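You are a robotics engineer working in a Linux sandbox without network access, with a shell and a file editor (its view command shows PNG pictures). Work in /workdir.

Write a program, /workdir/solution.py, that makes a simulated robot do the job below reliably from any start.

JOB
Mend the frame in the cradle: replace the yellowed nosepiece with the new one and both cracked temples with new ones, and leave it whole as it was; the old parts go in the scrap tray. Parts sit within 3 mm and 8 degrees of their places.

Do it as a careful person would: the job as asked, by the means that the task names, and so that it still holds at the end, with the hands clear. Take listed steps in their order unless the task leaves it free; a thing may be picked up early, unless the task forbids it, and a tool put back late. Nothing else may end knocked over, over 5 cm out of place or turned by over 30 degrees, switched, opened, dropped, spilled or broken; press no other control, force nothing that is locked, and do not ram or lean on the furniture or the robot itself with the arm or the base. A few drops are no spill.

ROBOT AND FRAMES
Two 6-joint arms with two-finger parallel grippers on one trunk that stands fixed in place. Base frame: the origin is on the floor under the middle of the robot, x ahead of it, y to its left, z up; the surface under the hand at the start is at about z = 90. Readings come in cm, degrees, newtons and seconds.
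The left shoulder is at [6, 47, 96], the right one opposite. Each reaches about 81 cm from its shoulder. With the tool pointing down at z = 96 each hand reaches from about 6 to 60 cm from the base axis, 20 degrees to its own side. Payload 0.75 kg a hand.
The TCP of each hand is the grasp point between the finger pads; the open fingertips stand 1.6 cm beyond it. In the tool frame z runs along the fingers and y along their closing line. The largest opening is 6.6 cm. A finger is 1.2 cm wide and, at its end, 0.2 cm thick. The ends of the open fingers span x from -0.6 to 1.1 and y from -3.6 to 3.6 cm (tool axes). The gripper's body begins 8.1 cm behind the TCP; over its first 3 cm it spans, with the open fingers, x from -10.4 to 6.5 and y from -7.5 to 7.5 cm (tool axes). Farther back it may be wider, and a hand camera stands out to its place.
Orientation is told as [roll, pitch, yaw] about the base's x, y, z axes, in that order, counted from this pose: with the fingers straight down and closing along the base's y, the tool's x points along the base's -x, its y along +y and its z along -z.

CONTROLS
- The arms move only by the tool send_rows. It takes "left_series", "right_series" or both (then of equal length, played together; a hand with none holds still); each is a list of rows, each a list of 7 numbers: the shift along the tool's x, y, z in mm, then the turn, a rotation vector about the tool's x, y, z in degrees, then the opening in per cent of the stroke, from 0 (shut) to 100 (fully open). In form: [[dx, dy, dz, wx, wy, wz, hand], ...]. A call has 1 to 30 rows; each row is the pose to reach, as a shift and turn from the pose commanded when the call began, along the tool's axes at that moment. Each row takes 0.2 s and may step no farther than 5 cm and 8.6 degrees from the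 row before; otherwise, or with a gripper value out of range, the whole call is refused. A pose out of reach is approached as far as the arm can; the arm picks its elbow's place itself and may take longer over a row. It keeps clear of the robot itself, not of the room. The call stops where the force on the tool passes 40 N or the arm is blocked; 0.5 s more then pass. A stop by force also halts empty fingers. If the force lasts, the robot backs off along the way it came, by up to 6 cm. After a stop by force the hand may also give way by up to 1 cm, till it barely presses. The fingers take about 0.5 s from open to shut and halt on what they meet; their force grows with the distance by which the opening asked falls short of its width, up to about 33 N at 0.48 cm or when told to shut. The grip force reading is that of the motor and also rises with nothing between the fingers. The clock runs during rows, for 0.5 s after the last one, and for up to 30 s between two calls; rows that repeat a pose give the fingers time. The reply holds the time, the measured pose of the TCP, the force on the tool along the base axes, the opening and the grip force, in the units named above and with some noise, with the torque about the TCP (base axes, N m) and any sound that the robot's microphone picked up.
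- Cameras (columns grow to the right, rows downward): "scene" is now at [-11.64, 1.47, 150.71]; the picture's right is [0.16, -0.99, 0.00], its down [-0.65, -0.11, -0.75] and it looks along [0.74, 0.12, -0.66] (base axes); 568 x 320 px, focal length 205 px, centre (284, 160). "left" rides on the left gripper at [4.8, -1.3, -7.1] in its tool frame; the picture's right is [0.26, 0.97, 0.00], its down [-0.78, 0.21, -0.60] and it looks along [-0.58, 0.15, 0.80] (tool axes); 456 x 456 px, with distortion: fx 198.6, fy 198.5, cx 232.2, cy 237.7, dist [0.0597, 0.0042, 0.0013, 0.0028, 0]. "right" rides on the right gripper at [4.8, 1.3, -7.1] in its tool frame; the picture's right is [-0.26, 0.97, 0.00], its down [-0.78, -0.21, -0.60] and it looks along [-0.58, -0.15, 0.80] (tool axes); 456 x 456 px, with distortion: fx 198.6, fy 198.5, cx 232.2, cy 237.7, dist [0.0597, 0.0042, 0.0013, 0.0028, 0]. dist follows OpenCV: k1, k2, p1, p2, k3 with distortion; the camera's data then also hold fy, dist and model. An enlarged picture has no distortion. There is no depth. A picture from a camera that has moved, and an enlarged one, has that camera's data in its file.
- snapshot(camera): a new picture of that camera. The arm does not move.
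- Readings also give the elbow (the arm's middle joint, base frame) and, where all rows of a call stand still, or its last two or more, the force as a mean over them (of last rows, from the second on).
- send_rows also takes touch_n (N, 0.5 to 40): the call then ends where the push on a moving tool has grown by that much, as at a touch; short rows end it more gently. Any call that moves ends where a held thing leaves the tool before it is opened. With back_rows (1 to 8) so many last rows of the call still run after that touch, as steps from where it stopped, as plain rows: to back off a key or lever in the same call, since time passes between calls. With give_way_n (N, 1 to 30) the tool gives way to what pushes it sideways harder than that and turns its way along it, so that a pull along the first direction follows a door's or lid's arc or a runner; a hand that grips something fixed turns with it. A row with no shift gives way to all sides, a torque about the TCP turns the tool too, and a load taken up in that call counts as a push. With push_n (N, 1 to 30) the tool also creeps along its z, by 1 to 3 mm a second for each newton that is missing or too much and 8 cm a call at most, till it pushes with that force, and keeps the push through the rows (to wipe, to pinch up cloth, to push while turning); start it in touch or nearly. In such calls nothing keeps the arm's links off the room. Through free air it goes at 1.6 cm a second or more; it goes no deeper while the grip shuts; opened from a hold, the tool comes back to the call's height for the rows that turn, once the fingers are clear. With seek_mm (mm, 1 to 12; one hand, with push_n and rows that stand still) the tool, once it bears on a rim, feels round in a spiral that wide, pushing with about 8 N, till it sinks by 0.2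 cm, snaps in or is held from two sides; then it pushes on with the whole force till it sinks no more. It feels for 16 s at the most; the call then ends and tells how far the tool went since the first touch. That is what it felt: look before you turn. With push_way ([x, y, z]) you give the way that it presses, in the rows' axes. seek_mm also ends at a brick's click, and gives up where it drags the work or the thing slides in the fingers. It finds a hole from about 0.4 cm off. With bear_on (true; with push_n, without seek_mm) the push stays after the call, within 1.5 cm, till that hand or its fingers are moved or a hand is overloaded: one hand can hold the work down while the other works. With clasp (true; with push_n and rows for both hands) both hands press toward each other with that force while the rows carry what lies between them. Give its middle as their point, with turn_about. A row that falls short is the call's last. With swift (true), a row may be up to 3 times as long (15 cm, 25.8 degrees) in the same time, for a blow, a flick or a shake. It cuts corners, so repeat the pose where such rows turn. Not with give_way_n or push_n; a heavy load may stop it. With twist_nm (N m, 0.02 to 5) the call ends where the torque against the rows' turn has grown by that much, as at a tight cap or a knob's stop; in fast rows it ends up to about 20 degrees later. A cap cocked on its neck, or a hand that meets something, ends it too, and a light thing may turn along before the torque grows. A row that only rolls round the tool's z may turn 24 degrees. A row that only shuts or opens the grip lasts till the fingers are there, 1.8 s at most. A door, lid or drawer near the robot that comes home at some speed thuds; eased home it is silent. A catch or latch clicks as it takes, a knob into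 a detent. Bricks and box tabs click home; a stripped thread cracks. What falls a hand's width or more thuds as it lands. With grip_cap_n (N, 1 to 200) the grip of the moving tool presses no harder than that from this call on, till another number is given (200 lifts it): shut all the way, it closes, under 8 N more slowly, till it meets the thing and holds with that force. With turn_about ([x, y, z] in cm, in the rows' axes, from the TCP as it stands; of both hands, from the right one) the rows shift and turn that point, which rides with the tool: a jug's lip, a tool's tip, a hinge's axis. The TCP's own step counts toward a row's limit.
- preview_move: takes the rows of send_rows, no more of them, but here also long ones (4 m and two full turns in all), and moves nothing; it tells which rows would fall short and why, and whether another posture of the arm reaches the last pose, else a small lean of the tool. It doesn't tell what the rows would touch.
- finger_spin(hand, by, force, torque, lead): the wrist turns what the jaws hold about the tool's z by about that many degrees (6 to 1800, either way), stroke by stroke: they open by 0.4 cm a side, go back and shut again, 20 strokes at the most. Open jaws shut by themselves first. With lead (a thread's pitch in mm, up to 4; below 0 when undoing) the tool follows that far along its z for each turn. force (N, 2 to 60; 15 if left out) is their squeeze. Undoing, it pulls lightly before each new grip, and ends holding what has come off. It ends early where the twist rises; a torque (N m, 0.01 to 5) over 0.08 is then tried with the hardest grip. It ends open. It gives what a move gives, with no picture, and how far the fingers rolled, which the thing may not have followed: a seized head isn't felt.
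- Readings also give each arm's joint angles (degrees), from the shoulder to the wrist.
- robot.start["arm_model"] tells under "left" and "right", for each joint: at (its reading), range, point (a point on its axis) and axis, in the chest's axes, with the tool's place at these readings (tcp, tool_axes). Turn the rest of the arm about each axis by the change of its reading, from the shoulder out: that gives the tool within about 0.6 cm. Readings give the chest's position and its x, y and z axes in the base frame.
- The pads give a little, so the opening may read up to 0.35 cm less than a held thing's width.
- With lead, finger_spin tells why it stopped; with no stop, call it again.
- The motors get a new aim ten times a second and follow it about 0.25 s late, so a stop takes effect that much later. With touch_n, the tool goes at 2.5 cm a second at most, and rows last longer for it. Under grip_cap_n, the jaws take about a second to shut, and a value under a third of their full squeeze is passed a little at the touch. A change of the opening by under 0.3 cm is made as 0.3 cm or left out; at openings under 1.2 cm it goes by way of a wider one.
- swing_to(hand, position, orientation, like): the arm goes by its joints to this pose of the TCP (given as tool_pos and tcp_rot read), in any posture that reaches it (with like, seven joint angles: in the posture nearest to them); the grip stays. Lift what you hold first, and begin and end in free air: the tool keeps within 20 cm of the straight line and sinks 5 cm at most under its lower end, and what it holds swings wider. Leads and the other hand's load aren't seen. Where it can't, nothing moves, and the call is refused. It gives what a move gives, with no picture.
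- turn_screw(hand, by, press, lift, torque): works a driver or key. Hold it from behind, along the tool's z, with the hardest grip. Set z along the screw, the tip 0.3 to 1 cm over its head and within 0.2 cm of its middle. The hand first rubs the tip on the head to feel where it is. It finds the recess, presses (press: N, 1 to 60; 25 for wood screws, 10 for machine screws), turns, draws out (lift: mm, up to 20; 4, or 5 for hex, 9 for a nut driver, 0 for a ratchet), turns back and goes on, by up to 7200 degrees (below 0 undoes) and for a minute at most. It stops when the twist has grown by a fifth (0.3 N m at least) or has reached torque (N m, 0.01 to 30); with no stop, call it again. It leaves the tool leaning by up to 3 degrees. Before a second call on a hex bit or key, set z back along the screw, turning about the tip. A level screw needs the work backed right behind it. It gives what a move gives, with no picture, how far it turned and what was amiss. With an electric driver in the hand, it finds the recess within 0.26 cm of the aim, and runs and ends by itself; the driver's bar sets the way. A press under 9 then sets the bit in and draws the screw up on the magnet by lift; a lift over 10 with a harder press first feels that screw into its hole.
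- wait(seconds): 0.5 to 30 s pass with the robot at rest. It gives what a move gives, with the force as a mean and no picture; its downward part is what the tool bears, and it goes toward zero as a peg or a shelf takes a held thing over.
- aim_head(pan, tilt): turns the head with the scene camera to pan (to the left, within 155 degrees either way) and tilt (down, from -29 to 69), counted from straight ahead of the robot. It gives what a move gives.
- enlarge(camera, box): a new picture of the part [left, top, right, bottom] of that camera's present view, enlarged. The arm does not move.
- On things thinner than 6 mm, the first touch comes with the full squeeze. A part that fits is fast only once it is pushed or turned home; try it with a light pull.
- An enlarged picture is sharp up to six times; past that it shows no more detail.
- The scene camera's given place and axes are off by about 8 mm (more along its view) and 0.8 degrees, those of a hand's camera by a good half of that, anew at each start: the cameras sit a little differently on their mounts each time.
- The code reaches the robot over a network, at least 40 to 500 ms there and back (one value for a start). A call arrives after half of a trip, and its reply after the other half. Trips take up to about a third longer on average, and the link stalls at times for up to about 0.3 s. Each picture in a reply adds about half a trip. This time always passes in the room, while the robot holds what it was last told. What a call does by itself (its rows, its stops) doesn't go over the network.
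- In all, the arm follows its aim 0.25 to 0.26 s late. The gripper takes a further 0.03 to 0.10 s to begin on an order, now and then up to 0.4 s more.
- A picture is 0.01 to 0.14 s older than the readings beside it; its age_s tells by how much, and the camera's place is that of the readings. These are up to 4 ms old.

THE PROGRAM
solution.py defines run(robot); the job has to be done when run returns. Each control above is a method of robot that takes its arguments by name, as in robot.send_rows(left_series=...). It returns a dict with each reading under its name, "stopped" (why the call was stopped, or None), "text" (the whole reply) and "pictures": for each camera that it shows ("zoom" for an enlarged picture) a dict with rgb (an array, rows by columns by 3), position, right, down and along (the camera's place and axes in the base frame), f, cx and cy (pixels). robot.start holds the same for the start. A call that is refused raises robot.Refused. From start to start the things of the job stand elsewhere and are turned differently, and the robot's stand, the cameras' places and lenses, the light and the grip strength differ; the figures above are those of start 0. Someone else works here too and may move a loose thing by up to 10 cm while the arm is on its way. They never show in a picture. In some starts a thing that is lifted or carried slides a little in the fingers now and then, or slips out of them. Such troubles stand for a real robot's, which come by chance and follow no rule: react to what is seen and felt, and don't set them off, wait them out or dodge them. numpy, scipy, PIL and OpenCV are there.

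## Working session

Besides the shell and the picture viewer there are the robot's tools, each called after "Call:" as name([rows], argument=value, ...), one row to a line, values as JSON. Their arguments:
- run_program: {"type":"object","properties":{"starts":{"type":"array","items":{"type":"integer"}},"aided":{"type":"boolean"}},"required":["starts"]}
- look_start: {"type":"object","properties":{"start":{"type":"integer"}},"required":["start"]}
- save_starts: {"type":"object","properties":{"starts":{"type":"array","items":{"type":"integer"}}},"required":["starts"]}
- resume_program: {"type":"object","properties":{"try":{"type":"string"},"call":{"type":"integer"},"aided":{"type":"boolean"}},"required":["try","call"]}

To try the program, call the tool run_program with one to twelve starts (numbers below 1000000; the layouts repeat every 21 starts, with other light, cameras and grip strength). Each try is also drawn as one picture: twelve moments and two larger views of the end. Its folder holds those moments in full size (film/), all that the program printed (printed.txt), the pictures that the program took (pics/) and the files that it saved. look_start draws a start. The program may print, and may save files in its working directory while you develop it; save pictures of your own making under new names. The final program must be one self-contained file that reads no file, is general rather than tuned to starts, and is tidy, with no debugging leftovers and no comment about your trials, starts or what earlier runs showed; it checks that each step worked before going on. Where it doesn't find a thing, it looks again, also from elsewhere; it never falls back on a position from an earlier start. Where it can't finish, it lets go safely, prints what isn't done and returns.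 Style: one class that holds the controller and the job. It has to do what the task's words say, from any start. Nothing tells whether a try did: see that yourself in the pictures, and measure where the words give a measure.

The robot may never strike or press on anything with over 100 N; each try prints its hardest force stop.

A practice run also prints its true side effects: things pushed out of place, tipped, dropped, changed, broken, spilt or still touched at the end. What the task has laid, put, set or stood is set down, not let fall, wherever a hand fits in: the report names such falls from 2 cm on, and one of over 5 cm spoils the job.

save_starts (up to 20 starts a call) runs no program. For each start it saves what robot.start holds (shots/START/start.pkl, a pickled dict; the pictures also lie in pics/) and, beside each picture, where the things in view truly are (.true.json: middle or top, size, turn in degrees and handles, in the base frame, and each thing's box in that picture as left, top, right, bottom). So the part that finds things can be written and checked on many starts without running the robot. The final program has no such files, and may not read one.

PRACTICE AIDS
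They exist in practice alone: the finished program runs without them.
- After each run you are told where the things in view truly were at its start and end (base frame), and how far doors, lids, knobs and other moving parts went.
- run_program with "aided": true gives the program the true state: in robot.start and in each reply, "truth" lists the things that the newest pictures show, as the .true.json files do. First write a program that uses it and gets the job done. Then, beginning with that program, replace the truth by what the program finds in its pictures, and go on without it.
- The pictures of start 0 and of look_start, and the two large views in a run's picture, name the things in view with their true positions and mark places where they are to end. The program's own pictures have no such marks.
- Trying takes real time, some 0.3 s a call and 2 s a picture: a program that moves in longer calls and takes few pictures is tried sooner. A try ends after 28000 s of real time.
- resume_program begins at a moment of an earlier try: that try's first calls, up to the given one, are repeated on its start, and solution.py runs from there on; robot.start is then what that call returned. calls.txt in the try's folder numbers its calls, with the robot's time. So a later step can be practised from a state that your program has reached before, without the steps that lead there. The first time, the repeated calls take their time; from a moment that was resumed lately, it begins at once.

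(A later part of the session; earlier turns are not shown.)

```bash
cd /workdir && wc -l src/*.py && cat dev/final.sh && cat src/g_job.py
```

```text
  265 src/a_geo.py
  143 src/b_shapes.py
  299 src/c_vision.py
  268 src/d_core.py
  320 src/e_see.py
  192 src/f_plan.py
  330 src/g_job.py
 1817 total
cd /workdir
cat src/[a-g]_*.py | grep -v '#DEV$' > solution.py
printf '\n\ndef run(robot):\n    Mender(robot).mend()\n' >> solution.py
python3 -c "import solution" && wc -l solution.py

    # ---- taking parts

    def close_on(self, arm, part, grip):
        """Go in along the fingers from the stand-off and grip."""
        T = part.at @ part.grips[grip]
        part.grip_cost[grip] += 0.3         # another try shall prefer another grip
        self.settle(arm, T @ shift(-2 * Z), 0.25)
        self.settle(arm, T, 0.2, 3)
        self.trim(arm, FINGERTIP, put(T, FINGERTIP), 0.13)
        self.fingers(arm, 0)
        if not 0.7 < self.gap(arm) / part.widths[grip] < 1.4:
            raise RuntimeError(f"the {arm.name} hand missed the {part.name}")

    def let_go(self, arm, place, away):
        part = self.unload(arm, place)
        self.fingers(arm, part.opening)
        self.line(arm, away)

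    def touch_down(self, arm, T):
        """Set the shut fingers on something from above."""
        self.travel(arm, shift(2.3 * Z) @ T)
        self.settle(arm, shift(1.7 * Z) @ T, 0.3)
        self.settle(arm, shift(0.9 * Z) @ T, 0.2, 3)
        self.descend(arm, T, 0.6)
        return self.hand(arm)

    def lift_off(self, arm, T):
        """Wipe the fingertips off the frame.  If it clings and rises too, it doesn't move in their picture."""
        def blue():
            return mask(view_of(self.call("snapshot", camera=arm.name)["pictures"][arm.name]), "blue")

        before = blue()
        for back in 0.9, 1.5, 2:
            self.line(arm, T @ shift(-back * Z), 0.5, free=False)
            self.line(arm, shift(1.6 * Z) @ T @ shift(-back * Z), free=False)
            after = blue()
            self.iou = np.minimum(before, after).sum() / (np.maximum(before, after).sum() + 1)  #DEV
            if np.minimum(before, after).sum() <= 0.48 * np.maximum(before, after).sum():
                return
            self.settle(arm, shift(0.9 * Z) @ T, 0.2, 3)
            self.descend(arm, T, 0.3)
        raise RuntimeError(f"the frame clings to the {arm.name} hand")

    def pull(self, part):
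        """Pull an old part out of its socket while the other hand holds the frame down."""
        self.park(*self.arms)
        plan = self.plan_pull(part)
        arm, holder, grip = plan.arm, plan.arm.other, part.at @ part.grips[plan.grip]
        self.fingers(arm, part.opening)
        self.take_bearings(arm, grip)
        self.park(arm)
        self.fingers(holder, 0)
        self.take_bearings(holder, plan.hold)
        hold = self.touch_down(holder, plan.hold)
        self.bear(holder, hold, FINGERTIP, -10 * Z, 4)
        self.travel(arm, grip @ STAND_OFF)
        self.locate(arm, rough=False)
        self.close_on(arm, part, plan.grip)
        T, self.sounds = self.hand(arm), ""
        peg = put(inv(T), part.at[:3, 3])
        for force in range(4, 33, 2):
            self.bear(holder, hold, FINGERTIP, -min(plan.lever * force + 5, 30) * Z)
            self.bear(arm, T, peg, force * Z)
            if "pop" in self.sounds or put(self.hand(arm), peg)[2] - part.at[2, 3] > 1:
                break
        if "pop" not in self.sounds:
            self.settle(arm, T, 0.2)
            raise RuntimeError(f"the {part.name} didn't come out")
        part.at = self.hand(arm) @ inv(T) @ part.at
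        self.load(arm, part)
        self.line(arm, shift(3 * Z) @ T, free=False)
        self.bear(holder, hold, FINGERTIP, 0 * Z, 4)
        self.lift_off(holder, hold)

    def pick(self, part):
        """Pick a part off the bench or the board; returns the plan that it was taken by."""
        carrier = self.board if part.place == "board" else part
        self.park(*self.arms)
        if carrier.at is None or (carrier is self.board and not self.recognise(None, carrier, 1.5)):
            self.search(carrier)
        measured_by = None
        for _ in range(5):
            plan = self.plan_fetch(part)
            if plan.score == -np.inf:
                raise RuntimeError(f"there is no way to take the {part.name}")
            arm = plan.arm
            self.fingers(arm, part.opening)
            if arm is not measured_by:
                measured_by = arm if self.inspect(arm, carrier) else None
                continue
            self.travel(arm, part.at @ part.grips[plan.grip] @ STAND_OFF)
            if self.recognise(arm, part):
                self.close_on(arm, part, plan.grip)
                self.load(arm, part)
                self.line(arm, shift(3 * Z) @ self.hand(arm), 0.6, free=False)
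                return plan
            part.grip_cost[plan.grip] += 0.3
            measured_by = None
        raise RuntimeError(f"the {part.name} isn't where it was seen")

    def set_down(self, arm, T, place, height=3):
        """Lower the hand to a pose, or until it touches, and let go."""
        self.settle(arm, shift(0.6 * height * Z) @ T, 0.3)
        self.settle(arm, shift(Z) @ T, 0.4)
        self.descend(arm, T, 0.2)
        self.let_go(arm, place, shift(height * Z) @ T)

    def lay_aside(self, arm, spot):
        T = spot @ inv(arm.load.in_hand)
        self.travel(arm, shift(3 * Z) @ T)
        self.set_down(arm, T, "bench")

    def fetch(self, part):
        """Get a part into a hand that can take it to where it belongs; returns that hand."""
        for _ in range(3):
            if part.place != "hand":
                plan = self.pick(part)
                if plan.spot is not None:
                    self.lay_aside(plan.arm, plan.spot)
            if part.place == "hand":
                return next(arm for arm in self.arms if arm.load is part)
        raise RuntimeError(f"the {part.name} can't be gripped as it is needed")

    def discard(self, arm):
        """Lay the held part in the scrap tray, which is looked for again once the hand is over it."""
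        part, just_found = arm.load, False
        self.park(arm.other)
        for _ in range(3):
            T, tray = self.drop_pose(arm, part, part.in_hand)[0], self.tray.at
            if T is None:
                break
            self.travel(arm, shift(6 * Z) @ T)
            if not (self.recognise(arm, self.tray) or self.recognise(None, self.tray) or just_found):
                self.search(self.tray)
                just_found = True
            elif length(put(self.tray.at, self.tray.marks) - put(tray, self.tray.marks)).max() < 1.5:
                self.set_down(arm, self.tray.at @ inv(tray) @ T, "tray", 6)
                part.at = None
                return
        raise RuntimeError(f"the {part.name} can't be laid in the scrap tray")

    # ---- fitting parts

    def sight_load(self, arm):
        """Measure the held part, which may have slid in the fingers, against the frame with both cameras."""
        part, views = arm.load, []
        for eye in self.arms:
            whole = self.locate(eye, rough=False) or self.locate(eye)
            if whole is None:
                return False
            view, local = self.look(eye, put(self.held(arm), part.near_peg), 14), inv(self.hand(arm))
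            in_front = [box for box in whole.hide if (put(local, box)[:, 1] * (local @ whole.T)[1, 3]).max() > 0]
            view.T, view.hide = whole.T, in_front + boxes_of(self.parts)
            views.append(view)
        seen = fit_held(part, self.hand(arm), views, self.seat(part))
        self.views, self.seen = views, seen  #DEV
        if seen.share - seen.wrong < 0.42:
            return False
        part.in_hand = inv(self.hand(arm)) @ seen.T
        return True

    def offset(self, arm):
        """Where the tip of the held part's peg is from the mouth of its socket."""
        return put(inv(self.seat(arm.load)) @ self.held(arm), -arm.load.peg * Z)

    def over_seat(self, arm, height):
        """The hand's pose that holds the peg's tip that high over the socket's mouth."""
        part = arm.load
        return self.seat(part) @ shift((height + part.peg) * Z) @ inv(part.in_hand)

    def watch_load(self, arm):
        """Take the other hand to a place from which it can measure the held part."""
        for T in self.lookouts(arm, self.over_seat(arm, 0)):
            self.travel(arm.other, T)
            if self.sight_load(arm):
                return
        raise RuntimeError(f"the {arm.load.name} isn't seen well in the hand")

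    def sight_peg(self, arm):
        """See where the held part's peg has got to; returns its tip in the hand's axes."""
        if not self.sight_load(arm):
            self.watch_load(arm)
        return put(arm.load.in_hand, -arm.load.peg * Z)

    def enter(self, arm, aside):
        """Line the peg up with the wrist and lower it with the shoulder alone; tells whether it went in."""
        goal = put(self.seat(arm.load), (*aside, -0.42))
        self.line(arm, self.over_seat(arm, 0.55))
        tip = self.sight_peg(arm)
        for _ in range(3):
            self.trim(arm, tip, goal, 0.06, SHOULDER_JOINT)
            q, dip = self.joints(arm), self.reach_with(arm, SHOULDER_JOINT, tip, goal)[0]
            self.command(arm, q + arm.lead + np.linspace(0, 1, 5)[1:, None] * (dip + np.sign(dip) * arm.slack))
            tip = self.sight_peg(arm)
            if length(self.offset(arm)[:2]) > 0.35:
                break
            if self.offset(arm)[2] < -0.1:
                return True
        self.line(arm, shift(0.7 * Z) @ self.hand(arm), free=False)
        return False

    def insert(self, arm):
        """Guide the held part's peg into its socket and press it home."""
        part = arm.load
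        self.park(arm.other)
        self.fingers(arm.other, STROKE)
        self.take_bearings(arm, self.over_seat(arm, 0))
        self.travel(arm, self.over_seat(arm, 2.5))
        self.watch_load(arm)
        self.line(arm, self.over_seat(arm, 1.6))
        self.sight_peg(arm)
        if not any(self.enter(arm, aside) for aside in ((0, 0), (0, 0.07), (0, -0.07), (0.07, 0), (-0.07, 0))):
            raise RuntimeError(f"the peg of the {part.name} doesn't find its socket")
        if part.top:        # it would tip over in the fingers, so it is only started and pressed on its top later
            T = shift((self.seat(part) - self.held(arm))[:3, 3]) @ self.hand(arm)
            home = self.push_home(arm, T, part.in_hand[:3, 3], 6)
        else:
            home = self.push_home(arm, self.over_seat(arm, -part.peg), part.in_hand[:3, 3], 30)
            if not home:
                raise RuntimeError(f"the {part.name} didn't snap home")
        self.let_go(arm, "seat" if home else "socket", self.hand(arm) @ STAND_OFF)
        part.at = self.seat(part)

    def push_home(self, arm, T, point, most):
        """Press down ever harder until the peg snaps in; tells whether it did."""
        self.sounds = ""
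        for force in range(3, most + 1, 3):
            stopped = not self.bear(arm, T, point, -force * Z)
            if stopped or "snap" in self.sounds or put(self.hand(arm), point)[2] < put(T, point)[2] - 0.8:
                break
        self.bear(arm, self.hand(arm), point, -3 * Z, 3)
        return "snap" in self.sounds

    def press(self, part):
        """Press a part that sits loose in its socket home with the shut fingertips."""
        arm, T = self.plan_press(part)
        self.park(arm.other)
        self.take_bearings(arm, T)
        self.fingers(arm, 0)
        T = self.touch_down(arm, T)
        home = self.push_home(arm, T, put(inv(T), put(part.at, part.top * Z)), 30)
        self.lift_off(arm, T)
        if not home:
            self.fingers(arm, STROKE)
            self.take_bearings(arm, T)
            part.place = "socket" if self.recognise(arm, part) else "bench"
            raise RuntimeError(f"the {part.name} didn't snap home")
        part.place = "seat"

    # ---- the job

    def take_off(self, part):
        """Pull an old part, scrap it, and see that it lies in the tray and not beside it."""
        if part.place == "seat":
            self.pull(part)
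        if part.place != "tray":
            self.discard(self.fetch(part))
        if self.lies_about(part) or not self.shows(part, placed(self.tray.at, [TRAY_INSIDE])):
            part.place = "bench"
            raise RuntimeError(f"the {part.name} isn't seen in the scrap tray")

    def put_on(self, part):
        """Fit a new part, and see that it stays on the frame."""
        if part.place not in ("socket", "seat"):
            self.insert(self.fetch(part))
        if part.place == "socket":
            self.press(part)
        if not self.shows(part, placed(part.at, part.bulk)):
            raise RuntimeError(f"the {part.name} isn't seen on the frame")

    def empty_hands(self):
        """Lay what is still held on a free patch of the bench."""
        for arm in self.arms:
            if arm.load:
                self.park(arm.other)
                floors = self.frame.at @ pose(about(Z, 90), np.c_[grid((-8, 8), (0, -6, 6), (0,)).T])
                T = min((self.drop_pose(arm, arm.load, arm.load.in_hand, floor) for floor in floors),
                        key=lambda drop: drop[1])[0]
                if T is None:
                    raise RuntimeError(f"there is no place to lay the {arm.load.name}")
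                self.travel(arm, shift(6 * Z) @ T)
                self.set_down(arm, T, "bench", 6)

    def recover(self):
        """Stop pressing, let go of what is still fast and back away."""
        for arm in self.arms:
            self.bear(arm, self.hand(arm), FINGERTIP, 0 * Z, 3)
            if not arm.load:
                self.fingers(arm, max(arm.opening, 2.2))
            self.line(arm, shift(2 * Z) @ self.hand(arm) @ (np.eye(4) if arm.load else STAND_OFF), free=False)

    def attempt(self, step, *arguments):
        """Try a step a few times; tells whether it worked.  Whatever goes wrong, the hands back away."""
        for _ in range(4):
            try:
                step(*arguments)
                return True
            except Exception as trouble:
                print(trouble)
                if not isinstance(trouble, RuntimeError): print(traceback.format_exc()[-900:])  #DEV
            with suppress(RuntimeError, self.robot.Refused):
                self.recover()
        return False

    def steps(self):
        """The job's steps; a new part is put on only where the old one has come off."""
        def free(*parts):
            return [part for part in parts if all(old.seat != part.seat or old.place != "seat" for old in self.old)]

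        nose, right, left = self.new
        yield from product([self.take_off], self.old)
        yield from product([self.put_on], free(nose))
        left_first = self.board.at is not None and self.ease(left, right) > self.ease(right, left) + 0.5
        yield from product([self.put_on], free(left, right) if left_first else free(right, left))

    def mend(self):
        done = []
        if self.attempt(self.survey):
            for step, part in self.steps():
                if self.attempt(step, part):
                    done.append(part)
                elif not self.attempt(self.empty_hands):
                    break
            self.attempt(self.check_frame)
        self.attempt(self.park, *self.arms)
        for part in others(self.old, done):
            print(f"Not done: the {part.name} isn't in the scrap tray.")
        for part in others(self.new, done):
            print(f"Not done: the {part.name} isn't fitted.")
```

```bash
cd /workdir && cat src/e_see.py src/f_plan.py
```

```text
    # ---- seeing

    def enlarge(self, camera, uv, border):
        size = np.array(self.lenses[camera]["rgb"].shape[1::-1])
        low, high = np.clip(uv.min(0), 0, size), np.clip(uv.max(0), 0, size)
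        half = size / 2 * np.clip(((high - low + 2 * border) / size).max(), 1 / 6, 1)
        middle = np.clip((low + high) / 2, half, size - half)
        box = [int(v) for v in np.r_[middle - half, middle + half]]
        return self.call("enlarge", camera=camera, box=box)["pictures"]["zoom"]

    def look(self, arm, points, border=14):
        """An enlarged picture that takes in the points, from a hand or (with None) from the head."""
        if arm is None:
            view = view_of(self.enlarge("scene", pixels(view_of(self.lenses["scene"]), points), border / 2))
            view.hide, view.from_head = self.bulk(self.left) + self.bulk(self.right), True
            return view
        lens, T = self.lenses[arm.name], self.hand(arm)
        local = put(inv(T @ arm.mount @ arm.camera), points)
        uv = local[:, :2] / np.maximum(local[:, 2:], 0.5)
        uv = uv * (1 + lens["dist"][0] * np.minimum((uv * uv).sum(1, keepdims=True), 3))
        picture = self.enlarge(arm.name, uv * lens["f"] + (lens["cx"], lens["cy"]), border)
        view = view_of(picture, T @ arm.mount @ inv(self.reading(arm)))
        view.hide = self.screens(arm) + self.bulk(arm.other)[:9]
        return view

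    def screens(self, arm):
        """The boxes of the fingers, which stand in their camera's way."""
        return self.bulk(arm)[:2] + self.bulk(arm)[7:9]

    def cargo(self, arm):
        return placed(self.held(arm), arm.load.bulk) if arm.load else []

    def in_sight(self, arm, poses, points, screens, opening=None):
        """For each pose of a hand, which of the points its camera sees past the screens."""
        camera, own = arm.mount @ arm.camera, self.body(arm, opening)
        local = put(inv(poses @ camera), points)
        return ((np.abs(local[..., :2]) < 0.98 * local[..., 2:]).all(-1)
                & ~blocked(camera[:3, 3], put(inv(poses), points), solid(own[:3] + own[7:9]))
                & ~blocked((poses @ camera)[:, None, :3, 3], points, solid(screens)))

    def watching(self, arm, point, R, far):
        """The hand's pose that shows a point from that far, clear of the fingers."""
        ahead = arm.camera[:3, 3] + np.multiply.outer(far, [-0.2, 0.08 * arm.side, 0.976])
        return pose(R, point) @ shift(-ahead)

    def small_things(self, *without):
        """The boxes of the parts, loose, fitted or held."""
        return boxes_of(others(self.parts, without)) + self.cargo(self.left) + self.cargo(self.right)

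    def accounted_for(self, *without):
        """The boxes and shapes of all that is known to stand on the bench."""
        things = others([self.frame, self.tray, self.board], without)
        return boxes_of(things) + boxes_of(things, "shape") + self.small_things(*without)

    # ---- measuring the hands

    def calibrate(self, arm):
        """Measure where the camera sits from the open fingers in its picture."""
        if arm.calibrated:
            return
        T, shape = self.hand(arm), fingertip_shape(self.gap(arm))
        view = self.look(arm, put(T, [FINGERTIP + 3.3 * Y, FINGERTIP - 3.3 * Y]), 45)
        view.hide, view.T = [], inv(T) @ view.T
        trials = near_and_far(view, np.eye(4), FINGERTIP, (0,), np.arange(0.8, 1.21, 0.025))
        rough = slide(shape, trials, view, "black", view.f / 5)[0]
        seen = fit(shape, shift(put(rough, FINGERTIP) - FINGERTIP), [view], "black",
                   (1, 1, 1, 0.3, 0.3, 0.3), prior=np.eye(4), pivot=view.T[:3, 3])
        if seen.share > 0.5:
            arm.mount, arm.calibrated = inv(seen.T) @ arm.mount, True

    def learn(self, arm, true_hand, point, noise):
        """Kalman step for the arm's errors, from its pose as measured against a point of the work."""
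        q = self.joints(arm)
        drift = np.minimum(0.03 + 0.01 * np.abs(q - arm.checked_at).max(), 0.35)
        doubt = arm.doubt + np.diag(np.square([0.3 * drift] + [drift] * 5 + [0.05] * 3))
        H = np.c_[levers(arm, q, point), np.eye(6, 3)]
        noise = noise + np.diag(np.square([0.015, 0.015, 0.015, 0.15, 0.3, 0.15]))
        gain = doubt @ H.T @ np.linalg.inv(H @ doubt @ H.T + noise)
        change = np.zeros(9)
        for _ in range(3):
            move = true_hand @ inv(self.hand(arm))
            step = gain @ (np.r_[put(move, point) - point, angle(move)] + H @ change) - change
            arm.error, arm.shoulder, change = arm.error + step[:6], arm.shoulder + step[6:], change + step
        arm.doubt, arm.checked_at = doubt - gain @ H @ doubt, q

    def frame_in_sight(self, arm, poses, screens):
        points = put(self.frame.at, self.frame.marks)
        return self.in_sight(arm, poses, points, self.room(self.bench, self.frame) + screens)

    def locate(self, arm, rough=True):
        """Measure the hand against the frame; returns the corrected view, or None."""
        frame, move = self.frame, np.eye(4)
        seen = self.frame_in_sight(arm, self.hand(arm)[None], self.bulk(arm.other))[0]
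        marks = frame.marks[seen] if seen.sum() > 5 else frame.marks
        view = self.look(arm, put(frame.at, marks), 30 if rough else 14)
        eye, middle, own = view.T, put(frame.at, marks.mean(0)), self.screens(arm) + self.cargo(arm)
        ridges = [ridge for ridge, out in CRADLE_RIDGES if (put(inv(frame.at), eye[:3, 3]) - ridge[0]) @ out > 0]
        world = self.bulk(arm.other)[:-1] + boxes_of(self.parts) + placed(frame.at, ridges)
        for spread in (None, (2, 2, 2, 6, 6, 6), (1, 1, 1, 3, 3, 3)) if rough else [(0.4, 0.4, 0.4, 1, 1, 1)]:
            view.T, view.hide = move @ eye, placed(move, own) + world
            seen = (fit(frame.shape, frame.at, [view], "blue", spread, pivot=marks.mean(0)) if spread else
                    Bag(T=slide(frame.shape, near_and_far(view, frame.at, middle), view, "blue", view.f / 5)[0]))
            move = frame.at @ inv(seen.T) @ move
        steep = (eye[2, 3] - middle[2]) / length(eye[:3, 3] - middle)   # seen from low down, rims blend with shadows
        if seen.share < 0.38 + 0.2 * steep or seen.count < 80:
            return None
        self.learn(arm, move @ self.hand(arm), middle, seen.doubt)
        view.T, view.hide = move @ eye, self.screens(arm) + self.bulk(arm.other)[:9]
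        return view

    def take_bearings(self, arm, near):
        """Measure the hand against the frame in a posture like the one it is about to work in."""
        back, up, aside, pitch = grid((3, 6, 9, 13), (0, 2.5, 6), (0, -4, 4), (0, -15, 15))
        R = near[:3, :3] @ about(Y, pitch)
        poses = pose(R, near[:3, 3] - back[:, None] * R[..., 2] + np.outer(up, Z) + aside[:, None] * R[..., 1])
        gaps = self.free_space(arm, poses, self.body(arm), self.room() + self.bulk(arm.other))
        shown = self.frame_in_sight(arm, poses, self.bulk(arm.other)).mean(1)
        merit = (np.minimum(shown, 0.7) + 0.1 * np.minimum(gaps, 3)
                 - 0.008 * length(poses[:, :3, 3] - near[:3, 3]) - 0.004 * np.abs(pitch))
        for T in spread_out(poses, np.where(gaps > 1.2, merit, -np.inf), 4):
            self.travel(arm, T)
            if self.locate(arm):
                return
        raise RuntimeError(f"the {arm.name} hand's camera doesn't find the frame")

    def first_bearings(self, arm):
        """Measure the hand against the frame from so high up that its unknown error does no harm."""
        yaw, tilt, far = grid(range(-90, 91, 15), range(0, 61, 10), (28, 33))
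        poses = self.watching(arm, put(self.frame.at, LENS_TOP * Z), pointing(yaw, tilt), far)
        gaps = self.free_space(arm, poses, self.body(arm), self.room() + self.bulk(arm.other))
        shown = self.frame_in_sight(arm, poses, self.bulk(arm.other)).mean(1)
        merit = shown + 0.2 * np.minimum(gaps, 6) - 0.01 * far - 0.02 * np.maximum(15 - reserve(arm, poses), 0)
        for T in spread_out(poses, np.where(gaps > 3.5, merit, -np.inf), 4):
            self.travel(arm, T)
            if self.locate(arm):
                return
        raise RuntimeError(f"the {arm.name} hand's camera doesn't find the frame")

    # ---- finding things

    def note(self, thing, seen):
        """Take over the pose of a thing, and of the parts that it carries, if it was seen well."""
        if seen.share < thing.sure or seen.count < 15:
            return False
        thing.at, thing.rest = seen.T, getattr(seen, "rest", thing.rest)
        for part in self.parts:
            if part.place == "seat" and thing is self.frame:
                part.at = self.seat(part)
            if part.place == "board" and thing is self.board:
                part.at = thing.at @ HOLDERS[part.seat]
        return True

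    def close_up(self, arm, thing, points):
        view = self.look(arm, points)
        view.hide += self.small_things(thing)
        return view

    def recognise(self, arm, thing, reach=0):
        """Look whether a thing is where it was, or within reach of there."""
        points = put(thing.at, thing.marks)
        view = self.close_up(arm, thing, np.concatenate([points + reach * way for way in (X, -X, Y, -Y)]))
        if reach:
            return self.note(thing, match(view, thing, points.mean(0), reach))
        if thing.place == "board":
            return self.note(thing, fit_in_holder(view, thing))
        fits = [refit(view, thing, thing.rest, T, 0.5) for T in nearby(view, thing, thing.shape)]
        return self.note(thing, max(fits, key=worth))

    def scan(self, arm, thing, points):
        """Look for a thing wherever its colour shows between the corners of a level region."""
        thing.level = round(points[0, 2] - BENCH, 1)
        view = self.look(arm, points, 14 * bool(thing.level))
        view.hide += self.small_things(thing) if thing.level else self.accounted_for(thing)
        radius = length(thing.marks - thing.marks.mean(0)).max()
        best = Bag(share=0, count=0)
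        for middle in islice(blobs(view, thing.colour, radius, points), 8):
            if arm is None and any(length(middle - place) < 2 for place in thing.not_at):
                continue
            view = self.close_up(arm, thing, middle + (radius + 1) * np.array([X, -X, Y, -Y]))
            best = max(best, match(view, thing, middle, 1 + radius / 2), key=worth)
            if best.share > thing.sure + 0.15:
                break
        return self.note(thing, best)

    def regions(self, thing):
        """Where a thing is looked for: the whole work place, what a part may have dropped on, then piece by piece."""
        if self.frame.at is None:
            middle, half = (42, 0, BENCH), (18, 45, 0)
        else:
            middle, half = put(self.frame.at, -2 * X), (16, 31, 0)
        under = []
        if thing.handled:
            under = [self.frame] * (thing.seat == "nose") + [self.board] + [self.tray] * (not thing.scrap)
        pieces = [SQUARE * (0.55, 0.27, 0) + (x, y, 0) for y in (0, -0.38, 0.38, -0.75, 0.75) for x in (0.45, -0.45)]
        return [middle + SQUARE * half, *(put(other.at, other.floor) for other in under if other.at is not None),
                *(middle + corners * half for corners in pieces)]

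    def glance(self, thing, thorough=False):
        """Look for a thing from the head."""
        return any(self.scan(None, thing, points) for points in self.regions(thing)[:None if thorough else 1])

    def overviews(self, arm, points, far):
        """Poses from which a hand's camera looks steeply down on the points, the best first."""
        yaw, tilt, spin, far = grid(range(-150, 181, 30), range(0, 51, 10), (0, 180), (far, 1.3 * far, 1.7 * far))
        poses = self.watching(arm, points.mean(0), pointing(yaw, tilt, spin), far)
        gaps = self.free_space(arm, poses, self.body(arm), self.room() + self.bulk(arm.other))
        poses, gaps = poses[gaps > 1.5], gaps[gaps > 1.5]
        sight = (poses @ arm.camera)[:, :3, 3] - points.mean(0)
        screens = [box for box in self.room(self.bench) if distance(points[None], solid([box]))[0] > 0.2]
        shown = self.in_sight(arm, poses, points, screens).mean(1)
        merit = (2 * shown + 2 * sight[:, 2] / length(sight) - 0.02 * length(sight)
                 + 0.1 * np.minimum(gaps, 4) - 0.002 * self.swing(arm, poses))
        return spread_out(poses, merit, 3)

    def search(self, thing):
        """Look for a thing all over the work place: from the head, then from the hands."""
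        self.park(*self.arms)
        thing.at = None
        if self.glance(thing, thorough=True):
            return
        for points in self.regions(thing)[1:]:
            arm = self.nearest_arm(points.mean(0))
            self.park(arm.other)
            for T in self.overviews(arm, points, 24)[:1]:
                self.travel(arm, T)
                if self.scan(arm, thing, points):
                    return
        raise RuntimeError(f"the {thing.name} isn't found")

    def inspect(self, arm, thing):
        """Measure a thing from close by with the hand that is to take from it."""
        self.park(arm.other)
        points = put(thing.at, thing.marks)
        for T in self.overviews(arm, points, 13 + length(points - points.mean(0)).max()):
            self.travel(arm, T)
            if self.recognise(arm, thing, 1.5):
                return True
            if not thing.level and self.scan(arm, thing, np.r_[points.mean(0)[:2], BENCH] + SQUARE * (10, 10, 0)):
                return False
        thing.not_at.append(points.mean(0))
        self.search(thing)
        return False

    def lies_about(self, part):
        """Whether the head sees a part beside the tray, and a closer look bears it out."""
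        self.park(*self.arms)
        if self.glance(part):
            points = put(part.at, part.marks)
            arm = self.nearest_arm(points.mean(0))
            for T in self.overviews(arm, points, 20)[:1]:
                self.travel(arm, T)
                if not self.recognise(arm, part, 1.5) or self.over_tray(part):
                    part.at = None
        return part.at is not None

    def shows(self, part, region):
        """Whether the head, or else a hand, sees some of a part's colour within convex pieces."""
        def seen_by(arm):
            view = self.look(arm, points, 20)
            pixel = (length(points.mean(0) - view.T[:3, 3]) / view.f) ** 2
            self.area = pixel * (mask(view, part.colour) * cover(view, region)).sum()  #DEV
            return pixel * (mask(view, part.colour) * cover(view, region)).sum() > 0.25

        points = np.concatenate(region)
        self.park(*self.arms)
        if seen_by(None):
            return True
        arm = self.nearest_arm(points.mean(0))
        for T in self.overviews(arm, points, 22):
            self.travel(arm, T)
            if seen_by(arm):
                return True
        return False

    def check_frame(self):
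        """Tell if the head sees the frame away from where it lay."""
        self.park(*self.arms)
        points = put(self.frame.at, self.frame.marks)
        seen = match(self.close_up(None, self.frame, points), self.frame, points.mean(0), 3)
        self.astray = seen.share, length(put(seen.T, self.frame.marks) - points).max()  #DEV
        if seen.share > 0.6 and length(put(seen.T, self.frame.marks) - points).max() > 0.9:
            print("Not done: the frame doesn't lie in its cradle.")

    def survey(self):
        """Get to know the cameras, the arms and the bench."""
        for arm in self.arms:
            self.calibrate(arm)
        self.park(*self.arms)
        for tilt in 50, 40, 58:
            self.call("aim_head", pan=0, tilt=tilt)
            self.lenses["scene"] = self.call("snapshot", camera="scene")["pictures"]["scene"]
            if all(thing.at is not None or self.glance(thing, thorough=True)
                   for thing in (self.frame, self.board, self.tray)):
                break
        if self.frame.at is None:
            raise RuntimeError("the frame isn't found")
        self.glance(self.new[0])
        self.map_clutter()
        for arm in self.arms:
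            self.calibrate(arm)
            if not arm.calibrated:
                raise RuntimeError(f"the {arm.name} hand's camera doesn't find its fingers")
            self.first_bearings(arm)
            self.park(arm)
        for thing in self.board, self.tray:
            if thing.at is None:
                self.search(thing)

    def map_clutter(self):
        """Box in whatever else lies behind the cradle, and keep out of the back of the bench."""
        x, y, _ = self.frame.at[:3, 3]
        view = self.look(None, np.c_[grid((x + 5, x + 24), (y - 40, y + 40), (BENCH,)).T], 0)
        view.hide += self.accounted_for()
        self.clutter.bulk = [span(x + 24, 100, -90, 90, 0, 30)]
        for colour in "red", "blue", "black":
            for patch in patches(view, colour):
                low, high = patch.min(0), patch.max(0)
                if x + 6 < low[0] < x + 22 and low[1] < y + 45 and high[1] > y - 35:
                    self.clutter.bulk.append(span(low[0] - 0.3, high[0], low[1], high[1], 0, 5))

    # ---- choosing poses

    def swing(self, arm, poses):
        """How far the joint that moves most has to go to each pose."""
        return np.abs(joints_for(arm, poses) - self.joints(arm)).max(1)

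    def clear_at(self, arm, poses, opening, near, moves=(2.5 * Z,)):
        """The clearance at poses where the fingertips are meant to come close to the things in near."""
        hand, tips = hand_shape(arm, opening), fingertip_shape(opening)
        gaps = self.free_space(arm, poses, hand + tips, self.room(self.bench, *near), moves)
        good = gaps > 0
        close = self.free_space(arm, poses[good], hand, boxes_of([self.bench, *near]))
        gaps[good] = np.minimum(gaps[good], close + 0.7)
        return np.where(good, gaps, -np.inf)

    def merits(self, arm, part, at, which, near):
        """How good each of the chosen grips is with the part at that pose; -inf where it can't be had."""
        poses, merit = at @ part.grips[which], np.full(len(part.grips), -np.inf)
        near = [Bag(at=at, bulk=part.bulk), *near]
        stood, part.at = part.at, None
        gaps = self.clear_at(arm, poses, part.opening, near)
        lowest = put(poses, np.concatenate(fingertip_shape(part.opening)))[..., 2].min(1)
        gaps[lowest < put(at, np.concatenate(part.shape))[:, 2].min() + 0.1] = -np.inf
        good = gaps > 0.3
        gaps[good] = np.minimum(gaps[good], self.clear_at(arm, poses[good] @ STAND_OFF, part.opening, near, ()) - 0.3)
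        part.at = stood
        strain = 0.04 * np.maximum(15 - reserve(arm, poses), 0)
        merit[which] = np.where(gaps > 0.3, np.minimum(gaps, 2) - strain, -np.inf)
        return merit

    def sweep(self, arm, T, part):
        """The boxes that a hand fills while it goes to a part and lifts it."""
        poses = T, shift(3 * Z) @ T, shift(6 * Z) @ T, T @ STAND_OFF
        return [box for U in poses for box in self.bulk(arm, U, part.opening)]

    def holds(self, arm, part, ways, sweep=None):
        """Ways to press the frame down while a part is pulled, rated, the best first.

        A way is a point on a lens, or in the middle for the nosepiece, and the hand's three angles.
        On the nosepiece the fingers lie flat and reach over its bar, or they would wedge in its wings;
        on a lens they stand on a corner, since it clings to their edge.
        """
        x, y, yaw, tilt, spin = ways
        nose = [other for other in others(self.parts, [part]) if other.seat == "nose" and other.place == "seat"]
        on_nose = np.abs(y) < 2
        points = np.c_[np.clip(x, -0.4, 0.8), np.clip(y, -4.4, 4.4), 0 * x + LENS_TOP]
        points[on_nose] = put(SEATS["nose"], NOSE_TOP * Z)
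        edges = np.array([(-1.9, 0), (1.9, 0), (0, -6.7), (0, 6.7)])        # that the frame would tip over
        lever = ((length(edges) ** 2 - edges @ SEATS[part.seat][:2, 3])
                 / (length(edges) ** 2 - points[:, :2] @ edges.T)).max(1)
        points += on_nose[:, None] * (about(Z, yaw) @ (0.55, 0, -0.1))
        poses = self.frame.at @ tips_on(points, pointing(yaw, tilt, spin))
        gaps, flat = np.full(len(poses), -np.inf), (tilt > 64) & (np.cos(np.radians(spin)) > 0.92)
        for some, near in (~on_nose & (np.abs(poses[:, 2, 0]) > 0.5), []), (on_nose & (tilt > 50) & bool(nose), nose):
            some = some & (lever < 2.5) & (tilt < 71)
            gaps[some] = self.clear_at(arm, poses[some], 0, [self.frame, *near])
        if sweep:
            some = gaps > 0
            gaps[some] = np.minimum(gaps[some], 0.7 * self.free_space(arm, poses[some], self.body(arm, 0), sweep))
        merit = (np.minimum(gaps, 2) + 2 * np.minimum(gaps - 1.1, 0) - lever - 0.008 * tilt
                 - on_nose * np.where(flat, 0.7, 2.5) - 0.05 * np.maximum(12 - reserve(arm, poses), 0))
        return [Bag(way=ways[:, i], hold=poses[i], lever=lever[i], gap=gaps[i], merit=merit[i])
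                for i in best_of(merit, len(merit))]

    def drop_pose(self, arm, part, in_hand, floor=None):
        """The hand's pose that lays the part lowest on a floor, or in the scrap tray, and its height there."""
        floor = self.tray.at @ shift(TRAY_FLOOR * Z) if floor is None else floor
        poses = floor @ part.drops @ pose(part.rest[:3, :3]) @ shift(-part.middle) @ inv(in_hand)
        body = hand_shape(arm, part.opening) + fingertip_shape(part.opening) + placed(in_hand, part.bulk)
        poses = shift(np.outer(floor[2, 3] + 0.4 - put(poses, np.concatenate(body))[..., 2].min(1), Z)) @ poses
        for lift in 0, 0.7, 1.5:
            T = shift(lift * Z) @ poses
            gaps = self.free_space(arm, T, body, self.room(self.bench, part), (6 * Z,))
            height = put(T @ in_hand, [part.middle])[:, 0, 2] - floor[2, 3]
            cost = np.where(gaps > 1, height - 0.5 * np.minimum(gaps, 2.5), np.inf)
            if cost.min() < np.inf:
                return T[cost.argmin()], height[cost.argmin()]
        return None, np.inf

    def nearest_arm(self, point):
        return min(self.arms, key=lambda arm: length(arm.shoulder - point))

    def plan_pull(self, part):
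        """The grip by which the hand near the tray pulls the part, and where the other one holds the frame."""
        arm, random = self.nearest_arm(self.tray.at[:3, 3]), np.random.default_rng(0)
        merit = self.merits(arm, part, part.at, slice(None), [self.frame]) - part.grip_cost

        def paired(grip, ways):
            holds = self.holds(arm.other, part, np.transpose(ways), self.sweep(arm, part.at @ part.grips[grip], part))
            return [Bag(arm=arm, grip=grip, ways=np.array([hold.way for hold in holds[:15]]),
                        score=merit[grip] + best.merit, **vars(best)) for best in holds[:1]]

        ways = []
        for y in -4, -3.3, -2.4, 0, 2.4, 3.3, 4:
            angles = ((range(-90, 106, 15), range(13, 68, 9), range(0, 360, 30)) if y else
                      (range(-60, 91, 6), range(52, 71, 3), range(-42, 43, 14)))
            holds = self.holds(arm.other, part, grid((0.4,), (y,), *angles))
            ways += [hold.way for hold in holds[:600:1 + min(len(holds), 600) // 120]]
        plans = [plan for grip in best_of(merit, 30 if ways else 0) for plan in paired(grip, ways)]
        best = Bag(score=-np.inf)
        for plan in sorted(plans, key=lambda plan: -plan.score)[:8]:
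            for spread in 1, 0.7, 0.5, 0.3:
                scatter = spread * random.normal(size=(10, *plan.ways.shape)) * (0.3, 0.3, 7, 4, 12)
                plan, = paired(plan.grip, np.vstack([plan.ways, *(plan.ways + scatter)]))
            if plan.gap > 0.55 and plan.score > best.score:
                height = self.drop_pose(arm, part, inv(part.grips[plan.grip]))[1]
                plan.score -= 0.5 * max(height - 1.5, 0) if height < 4 else np.inf
                best = max(best, plan, key=lambda plan: plan.score)
        if best.score == -np.inf:
            raise RuntimeError(f"there is no way to pull the {part.name}")
        return best

    def prospects(self, arm, part):
        """How good each grip is for taking the part to where it belongs."""
        if part.scrap:
            return np.full(len(part.grips), 2.0 if arm is self.nearest_arm(self.tray.at[:3, 3]) else -np.inf)
        merit = self.merits(arm, part, self.seat(part), part.fit_cost < np.inf, [self.frame]) - part.fit_cost
        good = merit > -np.inf
        poses, points = self.seat(part) @ part.grips[good], put(self.frame.at, self.frame.marks)
        screens = boxes_of([self.clutter, *self.parts])
        shown = np.min([self.in_sight(arm, shift(up * Z) @ poses, points, screens, 1).mean(1) for up in (0, 3)], 0)
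        merit[good] -= np.where(shown > 0.2, 2 * np.maximum(0.6 - shown, 0), np.inf)
        merit[good] -= 0.12 * np.maximum((11 if part.top else 6) - reserve(arm, shift(2.5 * Z) @ poses), 0)
        return merit

    def free_spots(self, part, rest):
        """Poses in which a part can lie on the bench, well clear of everything."""
        x, y, yaw = grid((-8, 8), range(-12, 13, 4), range(0, 360, 30))
        spots = np.array([lying(part, rest, a, put(self.frame.at, (b, c, 0))) for a, b, c in zip(yaw, x, y)])
        return spots[clearance(solid(part.bulk), spots, solid(self.room(self.bench, part))) > 2]

    def plan_fetch(self, part):
        """Which hand takes the part with which grip, and where it first lays it for a better grip, if it must."""
        under = [self.frame, self.board] if part.level else []
        picks = [self.merits(arm, part, part.at, slice(None), under) - part.grip_cost for arm in self.arms]
        ends = [self.prospects(arm, part) for arm in self.arms]
        plans = [Bag(arm=arm, grip=i, spot=None, score=pick[i] + end[i])
                 for arm, pick, end in zip(self.arms, picks, ends) for i in best_of(pick + end, 1)]
        for rest, good_enough in zip(part.rests, (2, -np.inf)):
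            if part.place != "bench" or any(plan.score > good_enough for plan in plans):
                break
            for spot in self.free_spots(part, rest):
                onward = max((self.merits(arm, part, spot, best_of(end, 20), []) - part.grip_cost + end).max()
                             for arm, end in zip(self.arms, ends))
                for arm, pick in zip(self.arms, picks):
                    if onward - 1.5 > max([plan.score for plan in plans], default=-np.inf):
                        both = np.minimum(pick, self.merits(arm, part, spot, best_of(pick, 40), []) - part.grip_cost)
                        plans += [Bag(arm=arm, grip=i, spot=spot, score=onward + both[i] - 3.3)
                                  for i in best_of(both, 1)]
        return max(plans, key=lambda plan: plan.score, default=Bag(score=-np.inf))

    def ease(self, first, second):
        """How well two spare parts can be fitted in this order."""
        score = self.plan_fetch(first).score
        stood, first.at = first.at, self.seat(first)
        score = min(score, self.plan_fetch(second).score)
        first.at = stood
        return score

    def plan_press(self, part):
        """The hand, and its pose, that sets the shut fingertips across the top of a part in its socket."""
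        pitch, bank, yaw = grid(range(-50, 51, 10), range(-40, 41, 10), (-20, 0, 20, 160, 180, 200))
        poses = part.at @ tips_on((part.top + 0.15) * Z, about(Y, pitch) @ about(X, bank) @ pointing(yaw, 0))
        askew = 0.02 * np.abs(pitch) + 0.01 * np.abs(bank) + 0.01 * np.abs((yaw + 90) % 180 - 90)
        plans = []
        for arm in self.arms:
            gaps = self.clear_at(arm, poses, 0, [self.frame, part])
            merit = (np.minimum(gaps, 2) - askew - 0.05 * np.maximum(15 - reserve(arm, shift(2.5 * Z) @ poses), 0)
                     - 0.02 * length(poses[:, :3, 3] - self.hand(arm)[:3, 3]) - 0.002 * self.swing(arm, poses))
            plans += [(merit[i], arm, poses[i]) for i in best_of(np.where(gaps > 0.5, merit, -np.inf), 1)]
        if not plans:
            raise RuntimeError(f"there is no way to press the {part.name} home")
        return max(plans, key=lambda plan: plan[0])[1:]

    def lookouts(self, arm, T):
        """Poses from which the other hand sees the part go in, across this hand's line of sight."""
        part, other = arm.load, arm.other
        at = T @ part.in_hand
        yaw, tilt, spin, far = grid(range(-140, 141, 15), range(10, 61, 10), (0, -35, 35, 180), (14, 18, 23, 29))
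        aim = 0.6 * put(at, part.middle / 3) + 0.4 * put(self.frame.at, LENS_TOP * Z)
        poses = self.watching(other, aim, pointing(yaw, tilt, spin), far)
        gaps = self.free_space(other, poses, self.body(other), self.room() + self.sweep(arm, T, part))
        poses, gaps = poses[gaps > 1.5], gaps[gaps > 1.5]
        screens = self.bulk(arm, T)[:9]
        frame_seen = self.frame_in_sight(other, poses, screens).mean(1)
        part_seen = self.in_sight(other, poses, put(at, part.near_peg), self.room(self.bench, self.frame) + screens)
        mine, theirs = at[:3, 3] - (T @ arm.camera)[:3, 3], at[:3, 3] - (poses @ other.camera)[:, :3, 3]
        across = length(np.cross(mine / length(mine), theirs / length(theirs)[:, None]))
        merit = (np.minimum(frame_seen, 0.7) + part_seen.mean(1) + 0.5 * part_seen[:, 0] + 1.5 * across
                 + 0.1 * np.minimum(gaps, 3.5) - 0.03 * length(theirs))
        return spread_out(poses, merit, 4)
```

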